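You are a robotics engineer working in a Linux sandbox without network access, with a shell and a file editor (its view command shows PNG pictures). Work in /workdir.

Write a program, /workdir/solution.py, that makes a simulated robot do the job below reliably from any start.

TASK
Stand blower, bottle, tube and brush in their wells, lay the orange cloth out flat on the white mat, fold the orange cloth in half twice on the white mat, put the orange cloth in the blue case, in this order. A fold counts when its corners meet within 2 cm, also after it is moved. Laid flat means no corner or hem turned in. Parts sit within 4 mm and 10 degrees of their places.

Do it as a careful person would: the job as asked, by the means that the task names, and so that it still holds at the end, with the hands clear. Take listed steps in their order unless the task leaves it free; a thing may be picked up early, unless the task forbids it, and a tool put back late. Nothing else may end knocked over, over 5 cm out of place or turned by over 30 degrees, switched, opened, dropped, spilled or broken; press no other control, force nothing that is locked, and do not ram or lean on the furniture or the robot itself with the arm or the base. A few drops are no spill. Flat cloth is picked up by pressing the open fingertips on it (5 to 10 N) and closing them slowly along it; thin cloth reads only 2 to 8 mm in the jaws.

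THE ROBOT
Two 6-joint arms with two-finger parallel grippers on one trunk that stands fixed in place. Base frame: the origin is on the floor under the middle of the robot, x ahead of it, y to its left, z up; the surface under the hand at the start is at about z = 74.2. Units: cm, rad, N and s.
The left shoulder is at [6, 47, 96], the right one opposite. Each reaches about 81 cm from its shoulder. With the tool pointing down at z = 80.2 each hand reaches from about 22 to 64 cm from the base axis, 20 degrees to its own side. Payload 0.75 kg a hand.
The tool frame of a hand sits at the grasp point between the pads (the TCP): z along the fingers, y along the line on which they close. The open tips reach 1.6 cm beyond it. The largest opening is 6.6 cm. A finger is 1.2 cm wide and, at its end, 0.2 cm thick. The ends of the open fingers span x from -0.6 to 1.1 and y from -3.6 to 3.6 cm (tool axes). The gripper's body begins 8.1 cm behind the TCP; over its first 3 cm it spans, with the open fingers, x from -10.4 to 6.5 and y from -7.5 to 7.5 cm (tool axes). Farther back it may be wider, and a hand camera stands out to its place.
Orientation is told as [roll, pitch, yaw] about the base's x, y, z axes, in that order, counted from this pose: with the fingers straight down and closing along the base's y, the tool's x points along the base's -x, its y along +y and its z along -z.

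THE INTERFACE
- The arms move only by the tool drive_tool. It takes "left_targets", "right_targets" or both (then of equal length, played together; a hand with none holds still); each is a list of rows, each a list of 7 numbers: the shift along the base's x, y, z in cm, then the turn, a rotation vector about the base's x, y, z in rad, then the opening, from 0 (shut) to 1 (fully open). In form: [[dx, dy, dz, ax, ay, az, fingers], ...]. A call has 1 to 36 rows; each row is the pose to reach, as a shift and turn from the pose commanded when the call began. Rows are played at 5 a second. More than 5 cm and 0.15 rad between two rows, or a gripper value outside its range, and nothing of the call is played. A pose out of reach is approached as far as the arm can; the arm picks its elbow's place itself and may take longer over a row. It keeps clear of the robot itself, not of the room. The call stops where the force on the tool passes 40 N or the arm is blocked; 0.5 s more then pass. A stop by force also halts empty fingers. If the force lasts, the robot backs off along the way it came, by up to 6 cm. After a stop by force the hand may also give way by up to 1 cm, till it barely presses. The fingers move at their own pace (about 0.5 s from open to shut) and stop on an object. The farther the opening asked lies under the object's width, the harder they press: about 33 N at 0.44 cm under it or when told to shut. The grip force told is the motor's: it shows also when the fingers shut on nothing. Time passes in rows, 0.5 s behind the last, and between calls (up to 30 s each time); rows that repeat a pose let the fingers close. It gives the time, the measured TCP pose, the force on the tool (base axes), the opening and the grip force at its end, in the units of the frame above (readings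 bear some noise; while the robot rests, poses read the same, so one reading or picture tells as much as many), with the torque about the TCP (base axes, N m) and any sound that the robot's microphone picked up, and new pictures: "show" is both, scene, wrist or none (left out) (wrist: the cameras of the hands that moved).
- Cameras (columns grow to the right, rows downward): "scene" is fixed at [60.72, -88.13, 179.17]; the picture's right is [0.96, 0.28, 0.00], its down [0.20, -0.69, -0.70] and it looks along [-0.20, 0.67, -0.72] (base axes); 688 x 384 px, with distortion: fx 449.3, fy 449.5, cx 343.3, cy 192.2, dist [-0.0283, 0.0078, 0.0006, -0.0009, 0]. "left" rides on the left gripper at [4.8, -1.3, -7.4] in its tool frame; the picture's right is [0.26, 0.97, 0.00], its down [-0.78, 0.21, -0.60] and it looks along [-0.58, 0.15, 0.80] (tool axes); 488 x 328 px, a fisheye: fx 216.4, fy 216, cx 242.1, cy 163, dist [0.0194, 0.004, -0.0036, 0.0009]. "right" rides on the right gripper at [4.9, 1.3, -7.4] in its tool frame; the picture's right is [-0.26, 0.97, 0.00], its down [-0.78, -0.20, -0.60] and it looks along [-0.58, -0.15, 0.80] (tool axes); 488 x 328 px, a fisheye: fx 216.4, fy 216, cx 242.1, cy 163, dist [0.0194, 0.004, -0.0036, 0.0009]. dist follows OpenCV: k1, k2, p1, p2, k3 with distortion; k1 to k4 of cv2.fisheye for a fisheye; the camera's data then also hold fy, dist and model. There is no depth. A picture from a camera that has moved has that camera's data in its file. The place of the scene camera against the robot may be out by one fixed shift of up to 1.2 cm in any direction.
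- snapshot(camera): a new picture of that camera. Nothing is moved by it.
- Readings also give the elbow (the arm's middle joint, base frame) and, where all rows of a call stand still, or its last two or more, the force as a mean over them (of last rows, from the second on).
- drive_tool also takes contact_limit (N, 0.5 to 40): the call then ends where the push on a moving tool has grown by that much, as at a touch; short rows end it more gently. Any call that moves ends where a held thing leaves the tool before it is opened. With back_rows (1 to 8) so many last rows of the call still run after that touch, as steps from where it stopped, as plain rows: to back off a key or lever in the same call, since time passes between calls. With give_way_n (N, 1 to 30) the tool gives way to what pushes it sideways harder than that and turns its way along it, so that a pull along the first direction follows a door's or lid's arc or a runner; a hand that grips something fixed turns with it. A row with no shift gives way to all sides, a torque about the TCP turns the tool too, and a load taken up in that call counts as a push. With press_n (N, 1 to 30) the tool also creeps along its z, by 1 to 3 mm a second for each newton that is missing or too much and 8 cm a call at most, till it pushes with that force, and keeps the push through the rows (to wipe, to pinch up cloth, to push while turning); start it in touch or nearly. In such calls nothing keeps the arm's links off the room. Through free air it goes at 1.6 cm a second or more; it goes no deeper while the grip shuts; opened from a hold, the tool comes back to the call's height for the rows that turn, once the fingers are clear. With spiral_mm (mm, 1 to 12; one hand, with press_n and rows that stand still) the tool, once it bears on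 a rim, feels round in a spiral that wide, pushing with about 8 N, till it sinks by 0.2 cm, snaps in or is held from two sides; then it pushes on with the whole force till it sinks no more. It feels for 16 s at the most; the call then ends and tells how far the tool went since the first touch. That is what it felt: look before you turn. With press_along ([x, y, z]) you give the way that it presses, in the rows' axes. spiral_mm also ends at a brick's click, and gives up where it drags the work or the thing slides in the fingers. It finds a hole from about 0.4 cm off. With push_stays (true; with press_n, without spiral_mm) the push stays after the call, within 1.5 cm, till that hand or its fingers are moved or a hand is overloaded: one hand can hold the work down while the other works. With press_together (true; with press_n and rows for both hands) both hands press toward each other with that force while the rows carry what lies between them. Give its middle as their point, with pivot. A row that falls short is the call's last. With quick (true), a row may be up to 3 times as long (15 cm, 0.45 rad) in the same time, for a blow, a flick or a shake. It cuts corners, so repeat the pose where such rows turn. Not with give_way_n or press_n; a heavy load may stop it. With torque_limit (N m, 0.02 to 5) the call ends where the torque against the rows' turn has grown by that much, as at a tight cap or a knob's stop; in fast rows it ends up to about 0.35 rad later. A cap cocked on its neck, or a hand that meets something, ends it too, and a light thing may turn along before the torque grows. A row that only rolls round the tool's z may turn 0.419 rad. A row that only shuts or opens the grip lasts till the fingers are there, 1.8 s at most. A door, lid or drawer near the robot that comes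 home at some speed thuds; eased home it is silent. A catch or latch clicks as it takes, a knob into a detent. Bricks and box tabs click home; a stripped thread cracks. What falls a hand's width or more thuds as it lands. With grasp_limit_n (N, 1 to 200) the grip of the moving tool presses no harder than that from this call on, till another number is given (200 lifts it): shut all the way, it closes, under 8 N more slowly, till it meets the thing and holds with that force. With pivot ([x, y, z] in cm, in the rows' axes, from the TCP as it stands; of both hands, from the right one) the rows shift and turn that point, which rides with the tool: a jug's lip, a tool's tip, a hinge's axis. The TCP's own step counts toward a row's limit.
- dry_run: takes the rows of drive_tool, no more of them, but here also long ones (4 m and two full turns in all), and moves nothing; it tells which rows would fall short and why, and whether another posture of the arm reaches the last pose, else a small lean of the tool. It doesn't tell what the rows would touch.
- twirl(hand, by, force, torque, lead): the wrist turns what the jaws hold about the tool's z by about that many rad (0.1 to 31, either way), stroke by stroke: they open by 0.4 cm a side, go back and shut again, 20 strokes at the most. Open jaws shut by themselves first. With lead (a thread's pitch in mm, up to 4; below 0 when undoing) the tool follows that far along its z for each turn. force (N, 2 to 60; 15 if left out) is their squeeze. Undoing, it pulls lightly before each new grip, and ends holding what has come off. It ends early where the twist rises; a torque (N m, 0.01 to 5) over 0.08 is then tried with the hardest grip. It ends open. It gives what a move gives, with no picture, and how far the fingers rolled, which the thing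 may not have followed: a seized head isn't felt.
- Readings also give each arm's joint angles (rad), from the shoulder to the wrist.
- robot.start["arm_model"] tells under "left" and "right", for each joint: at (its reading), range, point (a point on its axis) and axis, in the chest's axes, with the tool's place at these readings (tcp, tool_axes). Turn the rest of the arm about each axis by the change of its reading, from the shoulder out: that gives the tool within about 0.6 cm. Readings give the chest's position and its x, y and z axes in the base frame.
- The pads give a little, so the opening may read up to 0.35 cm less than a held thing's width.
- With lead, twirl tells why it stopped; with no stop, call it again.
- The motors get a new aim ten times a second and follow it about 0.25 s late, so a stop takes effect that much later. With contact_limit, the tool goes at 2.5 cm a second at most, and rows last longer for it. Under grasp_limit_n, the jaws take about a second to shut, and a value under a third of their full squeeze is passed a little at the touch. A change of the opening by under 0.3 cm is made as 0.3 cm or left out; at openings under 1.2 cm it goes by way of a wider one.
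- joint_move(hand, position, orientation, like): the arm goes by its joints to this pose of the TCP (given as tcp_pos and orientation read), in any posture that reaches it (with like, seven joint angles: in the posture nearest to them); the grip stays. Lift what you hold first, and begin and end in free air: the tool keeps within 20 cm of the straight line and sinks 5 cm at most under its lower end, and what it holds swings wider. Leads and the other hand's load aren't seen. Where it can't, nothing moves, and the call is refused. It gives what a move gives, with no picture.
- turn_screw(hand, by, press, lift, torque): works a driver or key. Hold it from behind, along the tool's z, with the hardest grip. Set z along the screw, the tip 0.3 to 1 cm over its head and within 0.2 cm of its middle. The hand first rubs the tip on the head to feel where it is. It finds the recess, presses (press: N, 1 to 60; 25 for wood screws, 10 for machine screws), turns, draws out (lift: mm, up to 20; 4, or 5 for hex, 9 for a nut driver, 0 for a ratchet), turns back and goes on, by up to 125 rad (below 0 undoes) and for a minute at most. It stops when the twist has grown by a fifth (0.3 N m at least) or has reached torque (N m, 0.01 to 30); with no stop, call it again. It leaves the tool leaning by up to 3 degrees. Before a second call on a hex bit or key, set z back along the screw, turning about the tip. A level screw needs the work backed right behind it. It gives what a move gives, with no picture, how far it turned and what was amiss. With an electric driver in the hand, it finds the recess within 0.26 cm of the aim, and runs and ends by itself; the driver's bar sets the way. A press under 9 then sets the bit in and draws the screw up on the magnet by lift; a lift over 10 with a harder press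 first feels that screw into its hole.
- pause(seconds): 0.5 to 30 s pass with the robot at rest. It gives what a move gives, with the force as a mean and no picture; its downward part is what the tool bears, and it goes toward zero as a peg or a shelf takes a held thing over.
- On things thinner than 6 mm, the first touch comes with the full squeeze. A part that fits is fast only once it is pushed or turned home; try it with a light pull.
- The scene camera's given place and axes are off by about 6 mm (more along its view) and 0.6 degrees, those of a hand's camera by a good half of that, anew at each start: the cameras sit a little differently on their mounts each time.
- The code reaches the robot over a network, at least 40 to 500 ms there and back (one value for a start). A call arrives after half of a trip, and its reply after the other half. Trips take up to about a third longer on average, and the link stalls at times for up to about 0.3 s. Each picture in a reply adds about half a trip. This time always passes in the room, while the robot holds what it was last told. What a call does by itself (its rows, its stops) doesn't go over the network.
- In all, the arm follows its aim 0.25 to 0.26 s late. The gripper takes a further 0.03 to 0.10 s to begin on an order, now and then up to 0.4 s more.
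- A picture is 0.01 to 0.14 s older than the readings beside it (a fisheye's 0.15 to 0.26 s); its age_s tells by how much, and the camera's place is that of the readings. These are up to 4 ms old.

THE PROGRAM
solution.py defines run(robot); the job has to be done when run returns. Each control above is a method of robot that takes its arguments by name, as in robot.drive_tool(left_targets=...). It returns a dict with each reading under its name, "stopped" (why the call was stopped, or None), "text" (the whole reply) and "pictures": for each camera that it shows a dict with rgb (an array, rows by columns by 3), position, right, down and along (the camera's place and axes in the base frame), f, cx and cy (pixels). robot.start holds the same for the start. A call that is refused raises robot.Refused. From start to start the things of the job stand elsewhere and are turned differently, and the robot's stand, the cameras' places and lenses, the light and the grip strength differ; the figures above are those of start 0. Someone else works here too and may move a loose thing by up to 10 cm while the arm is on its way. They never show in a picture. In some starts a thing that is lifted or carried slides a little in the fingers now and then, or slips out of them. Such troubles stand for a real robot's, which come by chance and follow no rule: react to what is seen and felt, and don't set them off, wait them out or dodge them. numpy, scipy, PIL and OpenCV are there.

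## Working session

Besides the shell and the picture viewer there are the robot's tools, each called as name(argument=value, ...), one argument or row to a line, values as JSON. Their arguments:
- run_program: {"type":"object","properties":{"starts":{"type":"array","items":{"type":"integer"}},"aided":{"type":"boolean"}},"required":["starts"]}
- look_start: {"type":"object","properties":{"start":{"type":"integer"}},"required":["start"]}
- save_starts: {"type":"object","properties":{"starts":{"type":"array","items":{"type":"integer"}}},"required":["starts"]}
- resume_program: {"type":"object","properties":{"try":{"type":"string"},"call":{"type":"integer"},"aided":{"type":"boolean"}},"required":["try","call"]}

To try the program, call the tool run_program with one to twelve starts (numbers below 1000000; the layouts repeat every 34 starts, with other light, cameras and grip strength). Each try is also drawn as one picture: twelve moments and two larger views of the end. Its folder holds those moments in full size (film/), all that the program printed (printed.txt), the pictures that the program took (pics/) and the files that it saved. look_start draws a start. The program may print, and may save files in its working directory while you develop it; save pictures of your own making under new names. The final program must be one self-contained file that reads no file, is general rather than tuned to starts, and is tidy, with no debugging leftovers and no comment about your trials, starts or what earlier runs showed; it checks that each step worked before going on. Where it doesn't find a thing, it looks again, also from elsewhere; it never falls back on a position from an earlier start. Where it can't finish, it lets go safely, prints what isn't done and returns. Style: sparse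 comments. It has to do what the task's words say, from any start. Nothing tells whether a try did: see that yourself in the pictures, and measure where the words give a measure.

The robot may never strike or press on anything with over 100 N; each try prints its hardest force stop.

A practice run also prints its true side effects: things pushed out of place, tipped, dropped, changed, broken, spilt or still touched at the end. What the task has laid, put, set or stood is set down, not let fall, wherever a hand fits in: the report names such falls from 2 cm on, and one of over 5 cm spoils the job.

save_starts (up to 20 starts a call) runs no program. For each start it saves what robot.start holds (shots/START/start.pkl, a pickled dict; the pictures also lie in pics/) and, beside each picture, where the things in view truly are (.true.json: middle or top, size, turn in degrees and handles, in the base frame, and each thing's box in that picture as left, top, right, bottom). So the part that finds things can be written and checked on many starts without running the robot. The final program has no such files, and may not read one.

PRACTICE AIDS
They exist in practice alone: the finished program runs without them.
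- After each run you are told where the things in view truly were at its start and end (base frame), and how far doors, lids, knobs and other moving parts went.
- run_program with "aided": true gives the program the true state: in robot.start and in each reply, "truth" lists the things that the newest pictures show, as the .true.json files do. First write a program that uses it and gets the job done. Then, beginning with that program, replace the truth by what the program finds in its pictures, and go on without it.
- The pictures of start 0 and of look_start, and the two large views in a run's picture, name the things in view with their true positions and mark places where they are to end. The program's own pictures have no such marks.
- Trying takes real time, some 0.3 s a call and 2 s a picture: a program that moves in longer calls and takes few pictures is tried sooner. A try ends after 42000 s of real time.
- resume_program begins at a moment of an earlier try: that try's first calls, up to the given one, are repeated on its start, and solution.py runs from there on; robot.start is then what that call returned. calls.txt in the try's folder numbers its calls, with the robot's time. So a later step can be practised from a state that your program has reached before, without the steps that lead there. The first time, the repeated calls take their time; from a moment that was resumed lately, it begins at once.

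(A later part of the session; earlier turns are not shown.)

View /workdir/v/a.png

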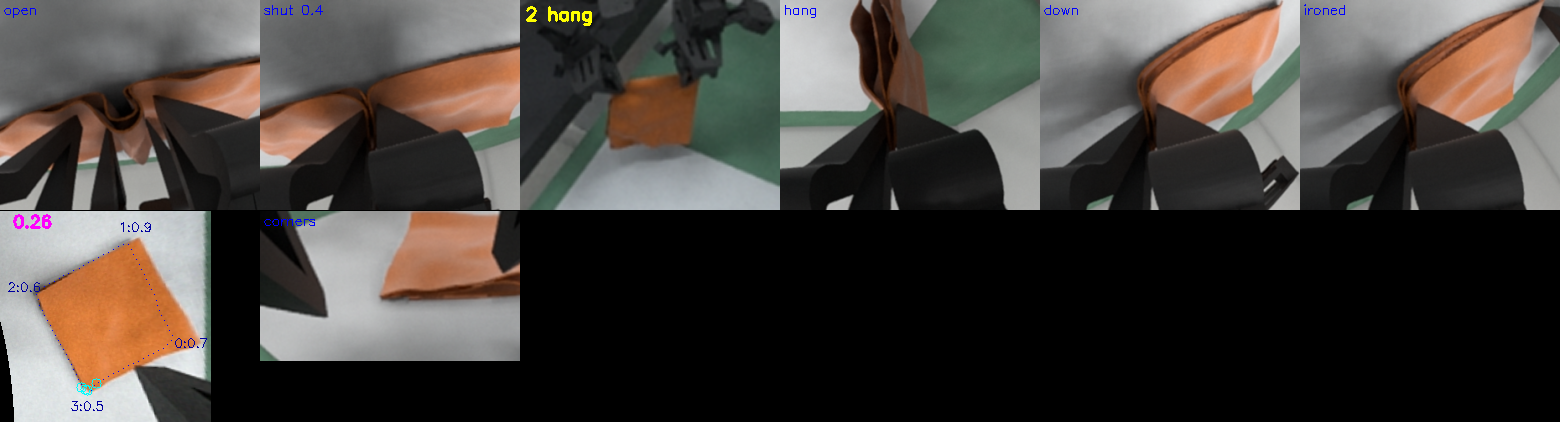

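```bash
cd /workdir; cat > chain.py <<'E'
import numpy as np,cv2
def sim(rows,L=28,n=20,curl=0.5,mu=.4,drag=0.5,lag=.12):
    h=L/n; dt=4e-4; B=981*1.6**3
    x=np.c_[np.full(n+1,rows[0][0]),rows[0][1]-h*np.arange(n+1)].astype(float); v=0*x
    rest=np.zeros(n-1); rest[-4:-1]=curl
    T=np.r_[0,1+.2*np.arange(len(rows))]; R=np.array([rows[0]]+list(rows),float); hand=R[0].copy(); out=[]
    for k in range(int((T[-1]+.6)/dt)):
        t=k*dt; hand+=(np.array([np.interp(t,T,R[:,i]) for i in (0,1)])-hand)*dt/lag
        e=np.diff(x,axis=0); a=np.unwrap(np.arctan2(e[:,1],e[:,0])); d=np.diff(a); rest=np.clip(rest,d-.52,d+.52)
        M=np.r_[0,B/h*(d-rest),0]; S=np.diff(M)[:,None]/h*np.c_[-np.sin(a),np.cos(a)]
        f=np.zeros_like(x); f[1:]+=S; f[:-1]-=S
        v+=dt*(f/h-[0,981]-(drag+(6 if t<.9 else 0))*v); p=x+dt*v
        for _ in range(3):
            p[0]=hand
            for s in (0,1):
                i=np.arange(s,n,2); e=p[i+1]-p[i]; l=np.linalg.norm(e,axis=1)[:,None]; c=.5*(l-h)*e/l; p[i]+=c; p[i+1]-=c
        pen=np.maximum(0,-p[:,1]); p[:,1]+=pen; dx=p[:,0]-x[:,0]; p[:,0]-=np.clip(dx,-mu*pen,mu*pen); p[0]=hand
        v=(p-x)/dt; x=p
        if k%250==0 and t>.95: out.append(x.copy())
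    return out
def draw(out):
    im=np.full((230,390,3),255,np.uint8)
    for i,x in enumerate(out):
        c=cv2.applyColorMap(np.uint8([[255*i/len(out)]]),2)[0,0].tolist(); cv2.polylines(im,[np.int32(np.c_[220+5.5*x[:,0],220-5.5*x[:,1]])],0,c,1+(i==len(out)-1),cv2.LINE_AA)
    e=out[-1][-1]-out[-1][-2]; cv2.putText(im,f'{out[-1][-1,0]:.0f} {"open" if e[0]<0 else "TUCK"}',(5,20),0,.6,0,1); return im
if __name__=='__main__':
    P=[[(-22,31),(-17.5,27.5),(-13,24.5),(-9,22),(-5,18),(0,14),(5,10),(10,6),(15,3)],
       [(8,31),(-1,31),(-10,30),(-4,22),(5,13),(11,6),(15,3)],
       [(4,31),(-2,31),(-8,30),(-4,24),(3,14),(10,7),(15,3)],
       [(4,31),(-1,31),(-6,30),(-3,26),(1,22),(4,18),(7,14),(10,10),(13,6),(15,3)],
       [(10,31),(0,31),(-12,30),(-2,22),(8,12),(13,6),(15,3)],
       [(-20,31),(-7,28),(3,18),(10,8),(15,3)],
       [(0,31),(-7,31),(-14,31),(-7,25),(1,15),(8,8),(15,3)],
       [(-4,31),(-10,31),(-16,31),(-9,27),(-2,18),(5,11),(11,6),(15,3)]]
    I=[draw(sim(p)) for p in P]; cv2.imwrite('v/a.png',np.vstack([np.hstack(I[:4]),np.hstack(I[4:])]))
E
time python3 chain.py
```

```text
real	0m17.006s
user	0m17.024s
sys	0m0.040s
```

View /workdir/v/a.png

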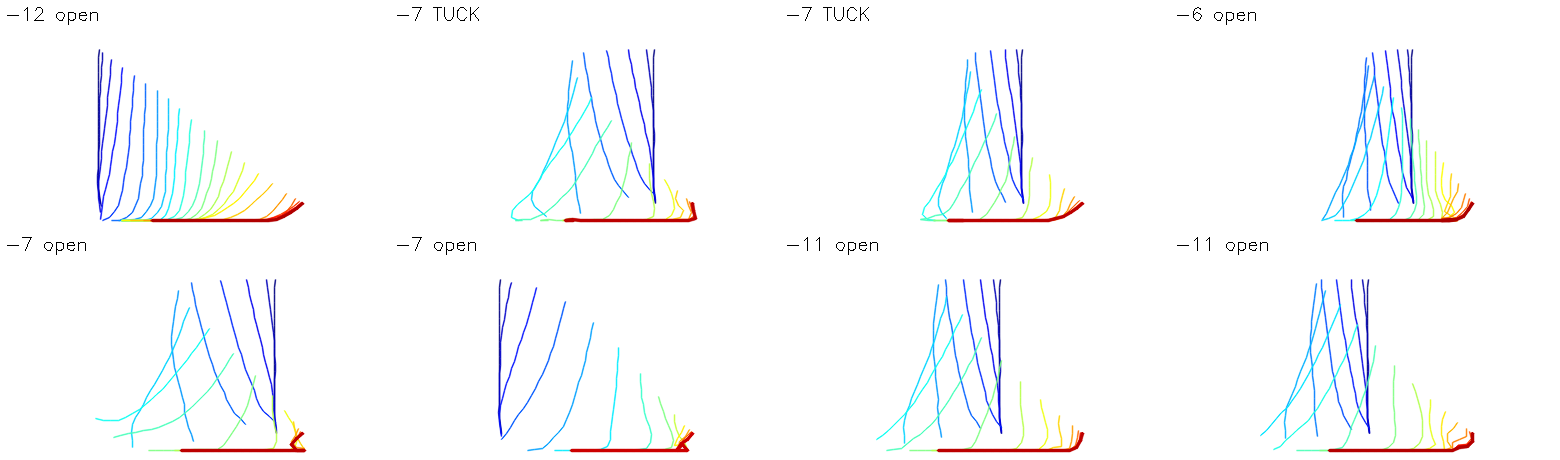

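```bash
cd /workdir; cat > chain.py <<'E'
import numpy as np,cv2
rg=np.random.default_rng(0); N=120
L=rg.uniform(26.5,28.8,N); lb=rg.uniform(1.5,2.6,N); mu=rg.uniform(.25,.6,N); drag=rg.uniform(.3,3,N); lag=rg.uniform(.06,.16,N); flap=rg.integers(1,4,N); tot=rg.uniform(1.2,2.4,N); nh=rg.integers(1,4,N)
def sim(rows,n=21):
    h=(L/n)[:,None]; dt=5e-4; B=(981*lb**3)[:,None]
    x=rows[0][0]+1j*(rows[0][1]-h*np.arange(n+1)); v=0*x
    rest=np.zeros((N,n-1))
    for i in range(N): rest[i,n-1-flap[i]-nh[i]+1:n-flap[i]]=min(tot[i],np.pi-.52*nh[i])/nh[i]
    x[:,1:]=x[:,:1]+np.cumsum(h*np.exp(1j*(-np.pi/2+np.c_[np.zeros(N),np.cumsum(rest,1)])),1)
    T=np.r_[0,.7+.2*np.arange(len(rows))]; R=np.array([rows[0]]+list(rows),float)@[1,1j]; hand=np.full(N,R[0]); out=[]
    for k in range(int((T[-1]+.6)/dt)):
        t=k*dt; hand+=(np.interp(t,T,R)-hand)*dt/lag
        e=np.diff(x); e/=abs(e); d=np.angle(e[:,1:]/e[:,:-1]); rest=np.clip(rest,d-.52,d+.52)
        M=np.pad(B/h*(d-rest+3*(d-np.clip(d,-2.6,2.6))),((0,0),(1,1))); S=np.diff(M)/h*1j*e
        f=np.zeros_like(x); f[:,1:]+=S; f[:,:-1]-=S
        v+=dt*(f/h-981j-(drag[:,None]+(12 if t<.6 else 0))*v); p=x+dt*v
        for _ in range(2):
            p[:,0]=hand
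            for s in (0,1):
                a,b=p[:,s:n:2],p[:,s+1::2]; e=b-a; l=abs(e); c=.5*(l-h)*e/l; a+=c; b-=c
        pen=np.maximum(0,-p.imag); p+=1j*pen; p-=np.clip((p-x).real,-mu[:,None]*pen,mu[:,None]*pen); p[:,0]=hand
        v=(p-x)/dt; x=p
        if k%200==0 and t>.65: out.append(x.copy())
    return np.array(out)
def draw(out):
    im=np.full((230,390,3),255,np.uint8)
    for i,x in enumerate(out[:,0]):
        c=cv2.applyColorMap(np.uint8([[255*i/len(out)]]),2)[0,0].tolist(); cv2.polylines(im,[np.int32(np.c_[250+5.5*x.real,220-5.5*x.imag])],0,c,1+(i==len(out)-1),cv2.LINE_AA)
    ok=(np.diff(out[-1]).real[:,-8:]<0).all(1); x=out[-1]
    cv2.putText(im,f'end {x.real.min(1).mean():.0f} min {out.real.min((0,2)).mean():.0f} open {ok.mean():.2f} '+' '.join(f'{ok[flap==k].mean():.1f}' for k in (1,2,3)),(5,20),0,.5,0,1); return im
if __name__=='__main__':
    tail=[(4,11),(9,7),(13,4),(15,3)]
    P=[[(-22,31),(-17.5,27.5),(-13,24.5),(-9,22),(-5,18),(0,14),(5,10),(10,6),(15,3)],
       [(0,31),(-8,31),(-16,31),(-9,26),(-2,17)]+tail,
       [(8,31),(-4,31),(-16,31),(-9,26),(-2,17)]+tail,
       [(8,31),(-4,31),(-16,31),(-5,25),(0,15)]+tail,
       [(12,31),(-2,31),(-16,32),(-3,26),(1,14)]+tail,
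       [(0,31),(10,31),(-3,31),(-16,32),(-5,25),(0,15)]+tail,
       [(0,31),(10,31),(-3,31),(-16,30),(-10,19),(-3,14)]+tail,
       [(-6,31),(2,31),(-7,31),(-16,30),(-9,22),(-2,15)]+tail]
    I=[draw(sim(p)) for p in P]; cv2.imwrite('v/a.png',np.vstack([np.hstack(I[:4]),np.hstack(I[4:])]))
E
time python3 chain.py
```

```text
real	0m22.599s
user	0m22.610s
sys	0m0.060s
```

View /workdir/v/a.png

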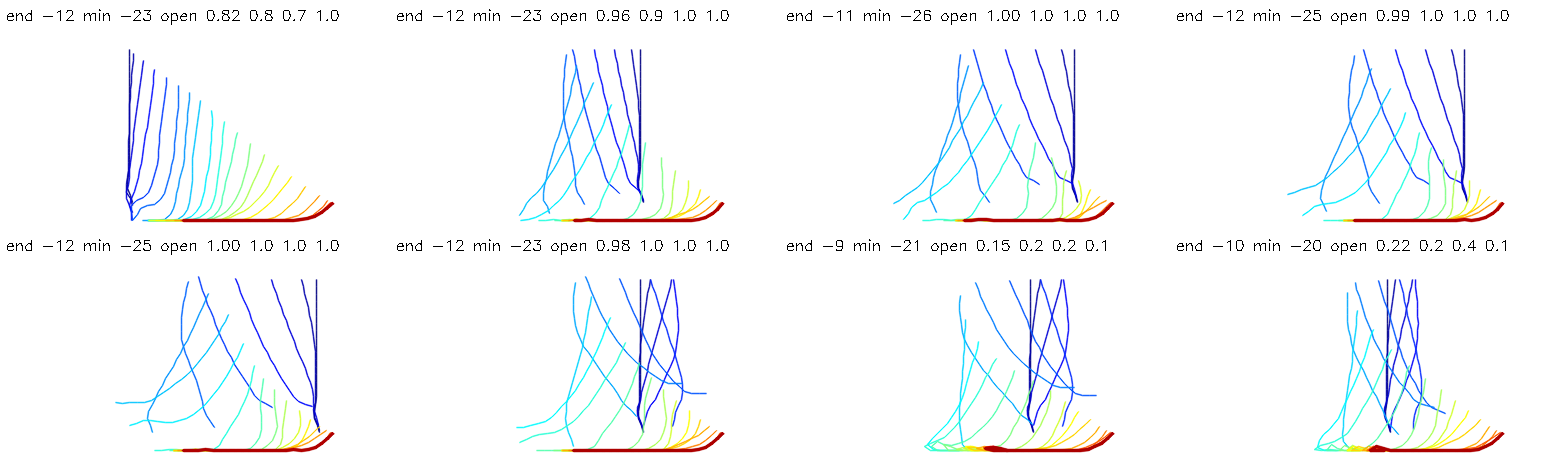

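```bash
cd /workdir; python3 - <<'E'
s=open('src/a_core.py').read()
s=s.replace("def rows(self, poses, grips):","def rows(self, poses, grips, pace=1):")
s=s.replace("max(1, norm(step[:3]) / 4.9, norm(step[3:]) / 0.145)","max(1, norm(step[:3]) / (4.9 * pace), norm(step[3:]) / (0.145 * pace))")
s=s.replace('''            plans = {arm: arm.rows([path[i] for i in part], openings[arm][part]) for arm, path in paths.items()}''','''            plans = {arm: arm.rows([path[i] for i in part], openings[arm][part], 3 if options.get("quick") else 1)
                     for arm, path in paths.items()}''')
open('src/a_core.py','w').write(s)
s=open('src/f_cloth.py').read()
i=s.index("        along(hold(start, 31))"); j=s.index("    def haul")
s=s[:i]+'''        if V.get("swing", 1):
            along(hold(end - 7 * way, 31.5), rest=4)
            places = [hold(np.clip(end - back * way, near, far), z) for back, z in V.get("path", SWING)]
            t0 = self.reading["t"]  #D
            st = self.follow({arm: [arm.hand(*place[arm]) for place in places] for arm in grips}, quick=True, rest=0)
            log("  swung", st, self.reading["t"] - t0, [a.opening for a in grips])  #D
            along(hold(end - 2 * way, 4), hold(end, 2.8))
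        else:
            along(hold(start, 31))
            along(*[hold(start + share * (end - start), z) for share, z in ((0.12, 27.5), (0.3, 23), (0.5, 17), (0.9, 5), (1, 2.8))])
        half -= 2
        along(hold(end, 0.6), step=0.8)
        HOOK(self, "down")  #D
        self.land(grips, 2)
        self.bear_down({arm: [(share * V.get("unpinch", 5.0) * arm.side * self.mat.R[:, 1], min(1, 1.5 * share) * grip.width / FULL_OPEN)
                              for share in np.r_[np.linspace(0.1, 1, 10), 1]] for arm, grip in grips.items()}, 2, grasp_limit_n=200)
        self.lift_off(grips)

'''+s[j:]
s=s.replace('''class Spreader(ClothHands):''','''# a swing that throws the hanging cloth out behind the hands: how far they are short of their goal, and how high
SWING = (19, 31.5), (31, 31.5), (20, 25), (15, 15), (11, 11), (6, 7)


class Spreader(ClothHands):''')
open('src/f_cloth.py','w').write(s)
E
cat > e47.py <<'E'
def hem(c,o,far,flip):
    a,b=[max(o.vertices,key=lambda v:(v.point-o.centre)@[far,s,0]) for s in (1,-1)]
    g,t,way=c.lay_plan(o,a,b); c.lay(g,t,way*flip,True); return top(c,'flip' if flip<0 else 'laid')
def tuck(c,o,far):
    q=o.quad(); ends=(q[2],q[1]) if far>0 else (q[3],q[0]); G={}
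    for a,e in zip(c.arms[:1],ends): G[a]=next(g for f in (0,np.pi) if c.can_take(a,g:=Grip(e+[-far*3,-a.side*6.5,0],np.pi/2+f,5,np.array([0,-a.side*2.5,0]))))
    G=dict(list(G.items())[:1]); c.pinch(G,6)
    c.draw({a:[(g.point+g.drift+[far*x,a.side*y,z],g.closing) for x,y,z in ((-3,-2,7),(-3,-3,3.5),(0,0,1.2))] for a,g in G.items()},step=1.2)
    c.fingers(dict.fromkeys(G,.4),grasp_limit_n=200); c.lift_off(G); return top(c,'tuck')
def run(robot):
    e=Exp(robot,'/workdir/runs/029_start3/packed'); V.update(popq()); log('SEEN 0 VARIANT',V)
    def body(c):
        c.cloth_at=c.mat.point(2,0); o=c.see_cloth(); far=V['far']
        o=tuck(c,o,-far)
        for k in range(3):
            o=hem(c,o,far,1); far=-far
    record(e.c,robot,body)
E
echo '[{"far":1}]' > queue.json; ./build.sh e47.py
```

```text
(no output)
```

resume_program(
  try="045_start3",
  call=388,
  aided=true,
)

```text
start 3: the program ran to its end; ended at 810 s after 75 calls; force stops 0; side effects: none; picture: runs/088_start3/film.png
truly, at the start (base frame, cm): black air blower middle [65.7, 27.0, 79.4], turned -166.0 degrees; white spray bottle middle [56.9, 35.1, 79.1], turned 154.0 degrees; yellow swab tube middle [44.6, 55.5, 78.2], turned 93.0 degrees; red keyboard brush middle [54.5, 29.1, 78.6], turned -87.0 degrees; orange cloth middle [31.4, 35.8, 75.7], its own corners [[27.6, 35.3, 74.1], [34.2, 29.2, 74.1], [34.2, 30.2, 76.7], [34.9, 48.3, 74.2]], 24% lying open; white mat top [43.5, 6.0, 74.2], turned -90.0 degrees; blue case top [37.0, -27.5, 74.4], turned -90.0 degrees; blue case middle [40.2, -27.5, 75.5], turned -90.0 degrees
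truly, at the end (base frame, cm): black air blower middle [51.3, -19.9, 79.8], turned 75.0 degrees; white spray bottle middle [51.5, -26.3, 79.5], turned 95.0 degrees; yellow swab tube middle [51.3, -31.6, 78.6], turned 29.0 degrees; red keyboard brush middle [51.4, -36.6, 79.0], turned -137.0 degrees; orange cloth middle [45.4, 6.2, 74.5], its own corners [[59.5, -8.5, 74.4], [59.3, 20.8, 74.9], [30.7, 14.6, 74.8], [32.9, -8.1, 74.3]], 88% lying open; white mat top [43.5, 6.0, 74.2], turned -90.0 degrees; blue case top [36.8, -27.9, 74.4], turned -90.0 degrees; blue case middle [40.0, -27.9, 75.5], turned -90.0 degrees
```

```bash
cd /workdir; python3 many.py 1
```

```text
runs/088_start3
SEEN 0 VARIANT {'far': 1}
SEEN 0 666.5 area 852 True (1.0, 75.1) 0:0.91*3 1:0.74*0 2:0.76*1 3:0.76*2
SEEN 1 694.8 area 746 True (0.87, 77.1) 0:0.89*3 1:0.80*0 2:0.82*1 3:0.04
   shape [29.77 31.16 28.95 21.18] [0.76 0.7  1.57 0.3 ] 1.01
tuck mid [45.94  3.46] 0:(14.6 -12.5 0.3) 1:(13.1 16.9 0.4) 2:(-13.4 7.3 0.2) 3:(-14.5 -11.7 0.1) pairs [29.44 28.19 19.03 29.11 34.29 39.75] [] top 77.1
  swung None 2.1 [0.25, 0.23]
SEEN 2 733.4 area 782 True (0.91, 76.1) 0:0.59*3 1:0.68*0 2:0.71*1 3:0.79
   shape [28.61 29.85 29.88 24.14] [0.95 0.79 0.4  0.12] 0.69
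laid mid [46.09  3.76] 0:(14.3 -13.1 0.2) 1:(13.8 16.1 0.4) 2:(-14.7 10.3 0.5) 3:(-13.4 -13.3 0.1) pairs [29.2  29.08 23.64 27.7  37.26 40.05] [] top 76.1
  swung None 1.9 [0.25, 0.25]
SEEN 3 770.6 area 764 True (0.89, 76.2) 0:0.63*3 1:0.50*0 2:0.83*1 3:0.26
   shape [28.81 30.19 29.41 23.53] [1.15 0.93 1.1  0.31] 1.55
laid mid [40.99  4.43] 0:(13.4 -13.4 0.2) 1:(14.3 15.6 0.3) 2:(-13.9 9.4 0.4) 3:(-13.8 -11.7 0.1) pairs [29.01 28.87 21.1  27.25 35.57 39.18] [] top 76.2
  swung None 1.9 [0.25, 0.23]
SEEN 4 810.0 area 751 True (0.88, 76.3) 0:0.47*3 1:0.83*0 2:0.83*1 3:0.54
   shape [27.42 27.2  30.   24.84] [0.6  0.28 0.14 0.7 ] 0.49
laid mid [45.49  4.76] 0:(13.9 -13.2 0.2) 1:(13.7 16.1 0.7) 2:(-14.9 9.9 0.6) 3:(-12.7 -12.8 0.1) pairs [29.3  29.26 22.81 26.6  36.92 39.15] [] top 76.3
```

View /workdir/v/a.png

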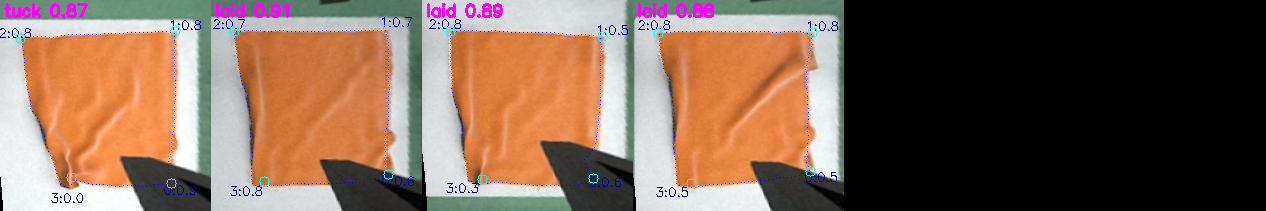

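```bash
cd /workdir; grep -h -B7 "STOP" runs/072_start*/log.txt | grep "^lay\|STOP\|^drape\|^STEP" | cut -c1-230; grep -h "^lay" runs/072_start*/log.txt | awk '{print}' | grep -E "\[ ?-?1\.[2-9]|\[ ?-?2\." | cut -c1-80
cat > t5.py <<'E'
from lib import *
c=restore(Job,None,'/workdir/runs/029_start3/packed'); c.misses=0
class O:
    def __init__(s,centre,yaw=0):
        s.centre=centre; s.vertices=[]; s.yw=yaw
        for k in range(4):
            v=object.__new__(Vertex); v.outward=heading(yaw+(k-1.5)*np.pi/2); v.point=centre+21*v.outward; v.angle=np.pi/2
            v.ways=[heading(bearing(v.outward)+a) for a in (2.356,-2.356)]; s.vertices.append(v)
    def depth(s,p): return [14.9-np.abs((p-s.centre)@rot(UP*s.yw))[:2].max()]
m0=c.mat.centre.copy(); p0=c.case.place.copy(); f0=[i.foot.copy() for i in c.items]
def at(m):
    c.mat=Mat(m,0); d=c.mat.centre-m0; c.case=Case(*(p0+[d[0],d[1],0]))
    for i,f in zip(c.items,f0): i.foot=f+d
MATS=((38.5,1),(38.5,6),(38.5,11),(43.5,1),(43.5,6),(48.5,1),(53.5,1))
if __name__=='__main__':
  for m in MATS:
    at(m)
    for off in ((2,0),(-3,0),(-3,-4),(-3,4)):
        o=O(c.mat.point(*off)); out=[]
        for k,name in enumerate(('right','far','left','near')):
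            for a,b in ((k,(k+1)%4),((k+1)%4,k)):
                p=c.lay_plan(o,o.vertices[a],o.vertices[b])
                if p: out.append(f"{name}(L{a} {[g.rank for g in p[0].values()]} w{p[2]:.0f})")
        print(m,off,*out)
E
python3 t5.py
```

```text
STEP spread_once
lay 3 2 0.17 False [0, 0] [ 0.15 -0.33] 1.0
STOP 341 stopped in row 4 (right hand): the held thing left the tool; the commanded pose is now the measured one
STEP first_fold
STOP 459 stopped in row 5 (right hand): the held thing left the tool; the commanded pose is now the measured one
lay 3 6 0.3 False [0, 3] [1.34 1.37] -1.0
STOP 583 stopped in row 1 (right hand): the force on the tool passed its limit at 56 N (the readings are from after the stop) (hand on the other arm); the commanded pose is now the measured one
STEP spread_once
lay 4 2 0.17 False [2, 0] [-0.34 -0.3 ] 1.0
STOP 619 stopped in row 6 (right hand): the arm was blocked (hand on the other arm); the commanded pose is now the measured one
STEP spread_once
lay 0 1 1.82 True [0, 0] [-1.56 -1.63] -1.0
STOP 409 stopped in row 2 (left hand): the arm was blocked (arm near the other arm); the commanded pose is now the measured one
STOP 203 stopped in row 3 (right hand): it sank and bears again, or is held from two sides; the commanded pose is now the measured one
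STEP spread_once
lay 5 0 0.46 False [0, 0] [-0.33 -0.43] -1.0
STOP 345 stopped in row 19 (left hand): the held thing left the tool; the commanded pose is now the measured one
STEP first_fold
STOP 572 stopped in row 5 (left hand): the held thing left the tool; the commanded pose is now the measured one
STOP 193 stopped in row 3 (right hand): it sank and bears again, or is held from two sides; the commanded pose is now the measured one
STOP 258 stopped in row 3 (right hand): it sank and bears again, or is held from two sides; the commanded pose is now the measured one
STEP spread_once
lay 2 3 1.37 True [1, 0] [1.76 1.63] -1.0
STOP 356 stopped in row 5 (left hand): the held thing left the tool; the commanded pose is now the measured one
STOP 149 stopped in row 3 (right hand): it sank and bears again, or is held from two sides; the commanded pose is now the measured one
STOP 258 stopped in row 3 (right hand): it sank and bears again, or is held from two sides; the commanded pose is now the measured one
STOP 291 stopped in row 3 (right hand): it sank and bears again, or is held from two sides; the commanded pose is now the measured one
STEP spread_once
lay 2 3 0.94 True [1, 0] [1.59 1.73] -1.0
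STOP 447 stopped in row 1 (left hand): the arm was blocked (arm near the other arm); the commanded pose is now the measured one
STOP 107 stopped in row 13 (left hand): the held thing left the tool; the commanded pose is now the measured one
STEP second_fold
STOP 512 stopped in row 4 (left hand): the held thing left the tool; the commanded pose is now the measured one
lay 3 6 0.3 False [0, 3] [1.34 1.37] -1.0
lay 0 1 1.82 True [0, 0] [-1.56 -1.63] -1.0
lay 1 2 0.46 False [0, 3] [1.55 1.47] -1.0
lay 2 3 0.68 False [0, 3] [1.68 1.6 ] -1.0
lay 3 4 1.51 True [3, 0] [1.72 1.64] -1.0
lay 3 4 1.21 True [1, 0] [1.67 1.62] -1.0
lay 2 3 1.37 True [1, 0] [1.76 1.63] -1.0
lay 2 3 2.44 True [1, 0] [1.64 1.52] -1.0
lay 0 1 2.67 True [0, 0] [-1.42 -1.41] -1.0
lay 0 1 0.17 False [0, 3] [-1.77 -1.65] -1.0
lay 0 2 0.1 False [1, 1] [-1.2  -1.48] -1.0
lay 2 3 2.04 True [1, 0] [1.56 1.42] -1.0
lay 0 1 0.58 False [0, 1] [-1.28 -1.94] -1.0
lay 0 1 0.07 False [0, 0] [-1.21 -1.  ] -1.0
lay 3 4 1.82 True [0, 0] [1.47 1.48] -1.0
lay 2 3 2.9 True [1, 0] [1.65 1.69] -1.0
lay 3 4 0.13 False [0, 0] [1.38 1.59] -1.0
lay 0 1 0.34 False [0, 0] [-1.58 -1.06] -1.0
lay 2 3 0.94 True [1, 0] [1.59 1.73] -1.0
lay 2 0 0.06 False [0, 0] [1.35 1.43] 1.0
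lay 1 0 0.12 False [1, 0] [1.29 1.88] 1.0
lay 3 4 0.25 False [0, 3] [1.47 1.43] -1.0
lay 4 3 0.11 False [0, 1] [-1.56 -0.91] 1.0
lay 2 3 1.26 True [0, 0] [1.5  1.44] -1.0
(38.5, 1) (2, 0) right(L0 [0, 0] w-1) far(L2 [0, 0] w1) left(L2 [0, 0] w-1) near(L3 [0, 0] w-1)
(38.5, 1) (-3, 0) right(L0 [3, 0] w-1) far(L2 [0, 0] w1) left(L2 [0, 3] w-1)
(38.5, 1) (-3, -4) right(L0 [3, 1] w-1) far(L2 [0, 0] w1) left(L2 [0, 3] w-1)
(38.5, 1) (-3, 4) far(L2 [0, 0] w1) left(L2 [0, 3] w-1)
(38.5, 6) (2, 0) right(L0 [0, 1] w-1) far(L2 [0, 0] w1) near(L3 [0, 0] w-1)
(38.5, 6) (-3, 0) far(L2 [0, 0] w1)
(38.5, 6) (-3, -4) right(L0 [3, 1] w-1) far(L2 [0, 0] w1) left(L2 [0, 3] w-1)
(38.5, 6) (-3, 4) far(L2 [0, 0] w1)
(38.5, 11) (2, 0) right(L0 [1, 3] w-1) right(L1 [2, 0] w1) far(L2 [0, 3] w1) near(L3 [0, 0] w-1)
(38.5, 11) (-3, 0) far(L2 [0, 0] w1)
(38.5, 11) (-3, -4) far(L2 [0, 0] w1)
(38.5, 11) (-3, 4) far(L2 [0, 1] w1)
(43.5, 1) (2, 0) right(L0 [0, 1] w-1) far(L2 [0, 0] w1) left(L2 [0, 0] w-1) near(L3 [0, 0] w-1)
(43.5, 1) (-3, 0) right(L0 [0, 0] w-1) far(L2 [0, 0] w1) left(L2 [0, 0] w-1) near(L3 [0, 0] w-1)
(43.5, 1) (-3, -4) right(L0 [0, 1] w-1) far(L2 [0, 0] w1) left(L2 [0, 0] w-1) near(L3 [0, 0] w-1)
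(43.5, 1) (-3, 4) right(L0 [0, 0] w-1) far(L2 [0, 0] w1) left(L2 [0, 0] w-1) near(L3 [0, 0] w-1)
(43.5, 6) (2, 0) right(L0 [0, 3] w-1) far(L2 [0, 3] w1) near(L3 [0, 0] w-1)
(43.5, 6) (-3, 0) right(L0 [0, 1] w-1) far(L2 [0, 0] w1) near(L3 [0, 0] w-1)
(43.5, 6) (-3, -4) right(L0 [0, 1] w-1) far(L2 [0, 0] w1) left(L2 [0, 0] w-1) near(L3 [0, 0] w-1)
(43.5, 6) (-3, 4) right(L0 [0, 3] w-1) right(L1 [2, 0] w1) far(L2 [0, 0] w1) near(L3 [0, 0] w-1)
(48.5, 1) (2, 0) right(L0 [0, 3] w-1) far(L2 [0, 3] w1) left(L2 [1, 3] w-1) near(L3 [0, 0] w-1)
(48.5, 1) (-3, 0) right(L0 [0, 1] w-1) far(L2 [0, 0] w1) left(L2 [0, 0] w-1) near(L3 [0, 0] w-1)
(48.5, 1) (-3, -4) right(L0 [0, 1] w-1) far(L2 [0, 0] w1) left(L2 [0, 0] w-1) near(L3 [0, 0] w-1)
(48.5, 1) (-3, 4) right(L0 [0, 1] w-1) far(L2 [0, 0] w1) left(L2 [0, 3] w-1) near(L3 [0, 0] w-1)
(53.5, 1) (2, 0) near(L3 [0, 0] w-1)
(53.5, 1) (-3, 0) right(L0 [0, 3] w-1) far(L2 [0, 3] w1) left(L2 [1, 3] w-1) near(L3 [0, 0] w-1)
(53.5, 1) (-3, -4) right(L0 [3, 1] w-1) far(L2 [3, 0] w1) left(L2 [3, 0] w-1) near(L3 [0, 0] w-1)
(53.5, 1) (-3, 4) near(L3 [0, 0] w-1)
```

```bash
cd /workdir; cat > t6.py <<'E'
from lib import *
import re
def balls(arm,pose):
    q=arm.inverse(*pose,slack=True); p,R,pts,_=arm.forward(q); w=p+R@TIP-HAND_LENGTH*R[:,2]
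    return np.linspace(pts[2],w,12),np.c_[p+HAND_BALLS[:,:3]@R.T,HAND_BALLS[:,3]],np.linspace(w,p,10)
for d in sorted(glob.glob('runs/072_start*')):
    L=open(d+'/log.txt').read().split('SEEN ')[1:]; c=restore(Job,None,d+'/packed'); c.misses=0
    for blk in L:
        m=re.search(r'^lay (\d+) (\d+) .*\[ ?(\S+) +(\S+) *\] \S+$',blk,re.M)
        if not m or (abs(float(m[3]))<1.1 and 'other arm' not in blk): continue
        n=load(d+'/note%02d'%int(blk.split()[0])); o=Outline(n['views'],n['centre'])
        try: p=c.lay_plan(o,o.vertices[int(m[1])],o.vertices[int(m[2])])
        except IndexError: p=None
        if not p: print(d,'none','other arm' in blk); continue
        A,B=[balls(a,g.pose) for a,g in p[0].items()]
        D=lambda a,b: round(float(norm(a[:,None,:3]-b[:,:3]).min()),1)
        s=re.search(r'STOP \d+ stopped in (row \d+).*\((\w+ \w+ the other arm)',blk)
        print(d[-7:],blk.split()[0],[g.point[:2].round() for g in p[0].values()],'ff',D(A[0],B[0]),'fh',min(D(A[0],B[1]),D(A[1],B[0])),'fa',min(D(A[0],B[2]),D(A[2],B[0])),'hh',round(hands_gap(*[g.pose for g in p[0].values()]),1),s and (s.groups(),'pinched' in blk[:blk.find('STOP')],'down' in blk[:blk.find('STOP')]))
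E
python3 t6.py; grep -A3 -B3 "^583\|^ *583" runs/072_start35/calls.txt | cut -c1-150 | head -12
```

```text
start35 15 [array([53., 15.]), array([41., 10.])] ff 21.7 fh 16.9 fa 20.5 hh 4.4 (('row 1', 'hand on the other arm'), True, True)
start35 17 [array([49.,  8.]), array([54., -4.])] ff 20.2 fh 15.9 fa 19.4 hh 2.1 (('row 6', 'hand on the other arm'), True, True)
start36 7 [array([35., -8.]), array([59., -6.])] ff 14.8 fh 11.1 fa 14.5 hh 5.3 (('row 2', 'arm near the other arm'), False, True)
start36 14 [array([56., 12.]), array([39., 12.])] ff 27.4 fh 17.5 fa 25.6 hh 8.4 None
start36 15 [array([60.,  7.]), array([37.,  9.])] ff 21.5 fh 13.9 fa 20.2 hh 6.0 None
start36 16 [array([61.,  7.]), array([37., 10.])] ff 13.3 fh 6.9 fa 11.5 hh 2.1 None
start38 4 [array([59., 13.]), array([34., 13.])] ff 20.6 fh 14.3 fa 20.0 hh 5.5 None
start38 17 [array([32., 14.]), array([42.,  8.])] ff 22.7 fh 14.3 fa 20.9 hh 3.4 None
start39 4 [array([59., 11.]), array([35., 16.])] ff 19.1 fh 12.6 fa 18.4 hh 3.4 None
start39 14 [array([61.,  9.]), array([36.,  9.])] ff 13.8 fh 10.7 fa 13.3 hh 3.8 None
start39 16 [array([33., -8.]), array([ 56., -12.])] ff 23.0 fh 19.4 fa 23.0 hh 9.5 None
start40 5 [array([ 34., -10.]), array([57., -7.])] ff 14.8 fh 9.9 fa 14.4 hh 6.0 None
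start40 7 [array([32., -7.]), array([58., -9.])] ff 16.1 fh 9.9 fa 16.0 hh 4.9 None
start40 10 [array([58., 12.]), array([34., 11.])] ff 34.0 fh 27.0 fa 30.7 hh 15.2 None
start41 4 [array([36., -7.]), array([ 58., -10.])] ff 18.1 fh 15.2 fa 17.9 hh 6.3 None
start42 3 [array([36., -5.]), array([ 54., -11.])] ff 21.6 fh 17.8 fa 21.6 hh 6.4 None
start42 4 [array([57., 11.]), array([34., 10.])] ff 27.4 fh 20.7 fa 26.9 hh 11.8 None
start42 8 [array([59., 11.]), array([34., 13.])] ff 17.9 fh 12.4 fa 17.5 hh 4.5 None
start42 17 [array([57., 10.]), array([34., 10.])] ff 25.6 fh 22.6 fa 25.2 hh 9.9 None
start43 3 [array([38., -8.]), array([59., -7.])] ff 21.6 fh 14.4 fa 20.5 hh 5.3 None
start43 7 [array([63., 10.]), array([39., 14.])] ff 16.1 fh 7.1 fa 13.5 hh 4.4 (('row 1', 'arm near the other arm'), False, True)
start52 12 [array([53., -1.]), array([33., -3.])] ff 19.2 fh 14.9 fa 19.0 hh 4.8 None
start52 13 [array([56.,  3.]), array([32.,  5.])] ff 16.7 fh 14.9 fa 16.7 hh 7.0 None
runs/072_start52 none False
start53 12 [array([45., 20.]), array([33., 18.])] ff 21.8 fh 14.3 fa 20.3 hh 3.3 None
runs/072_start53 none False
start65 8 [array([58., 13.]), array([34., 12.])] ff 32.6 fh 26.4 fa 30.4 hh 14.5 None
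580 1096.1 s drive_tool
581 1099.3 s drive_tool
582 1105.4 s drive_tool
583 1106.3 s drive_tool
584 1109.6 s drive_tool
585 1115.0 s drive_tool
586 1115.0 s snapshot
```

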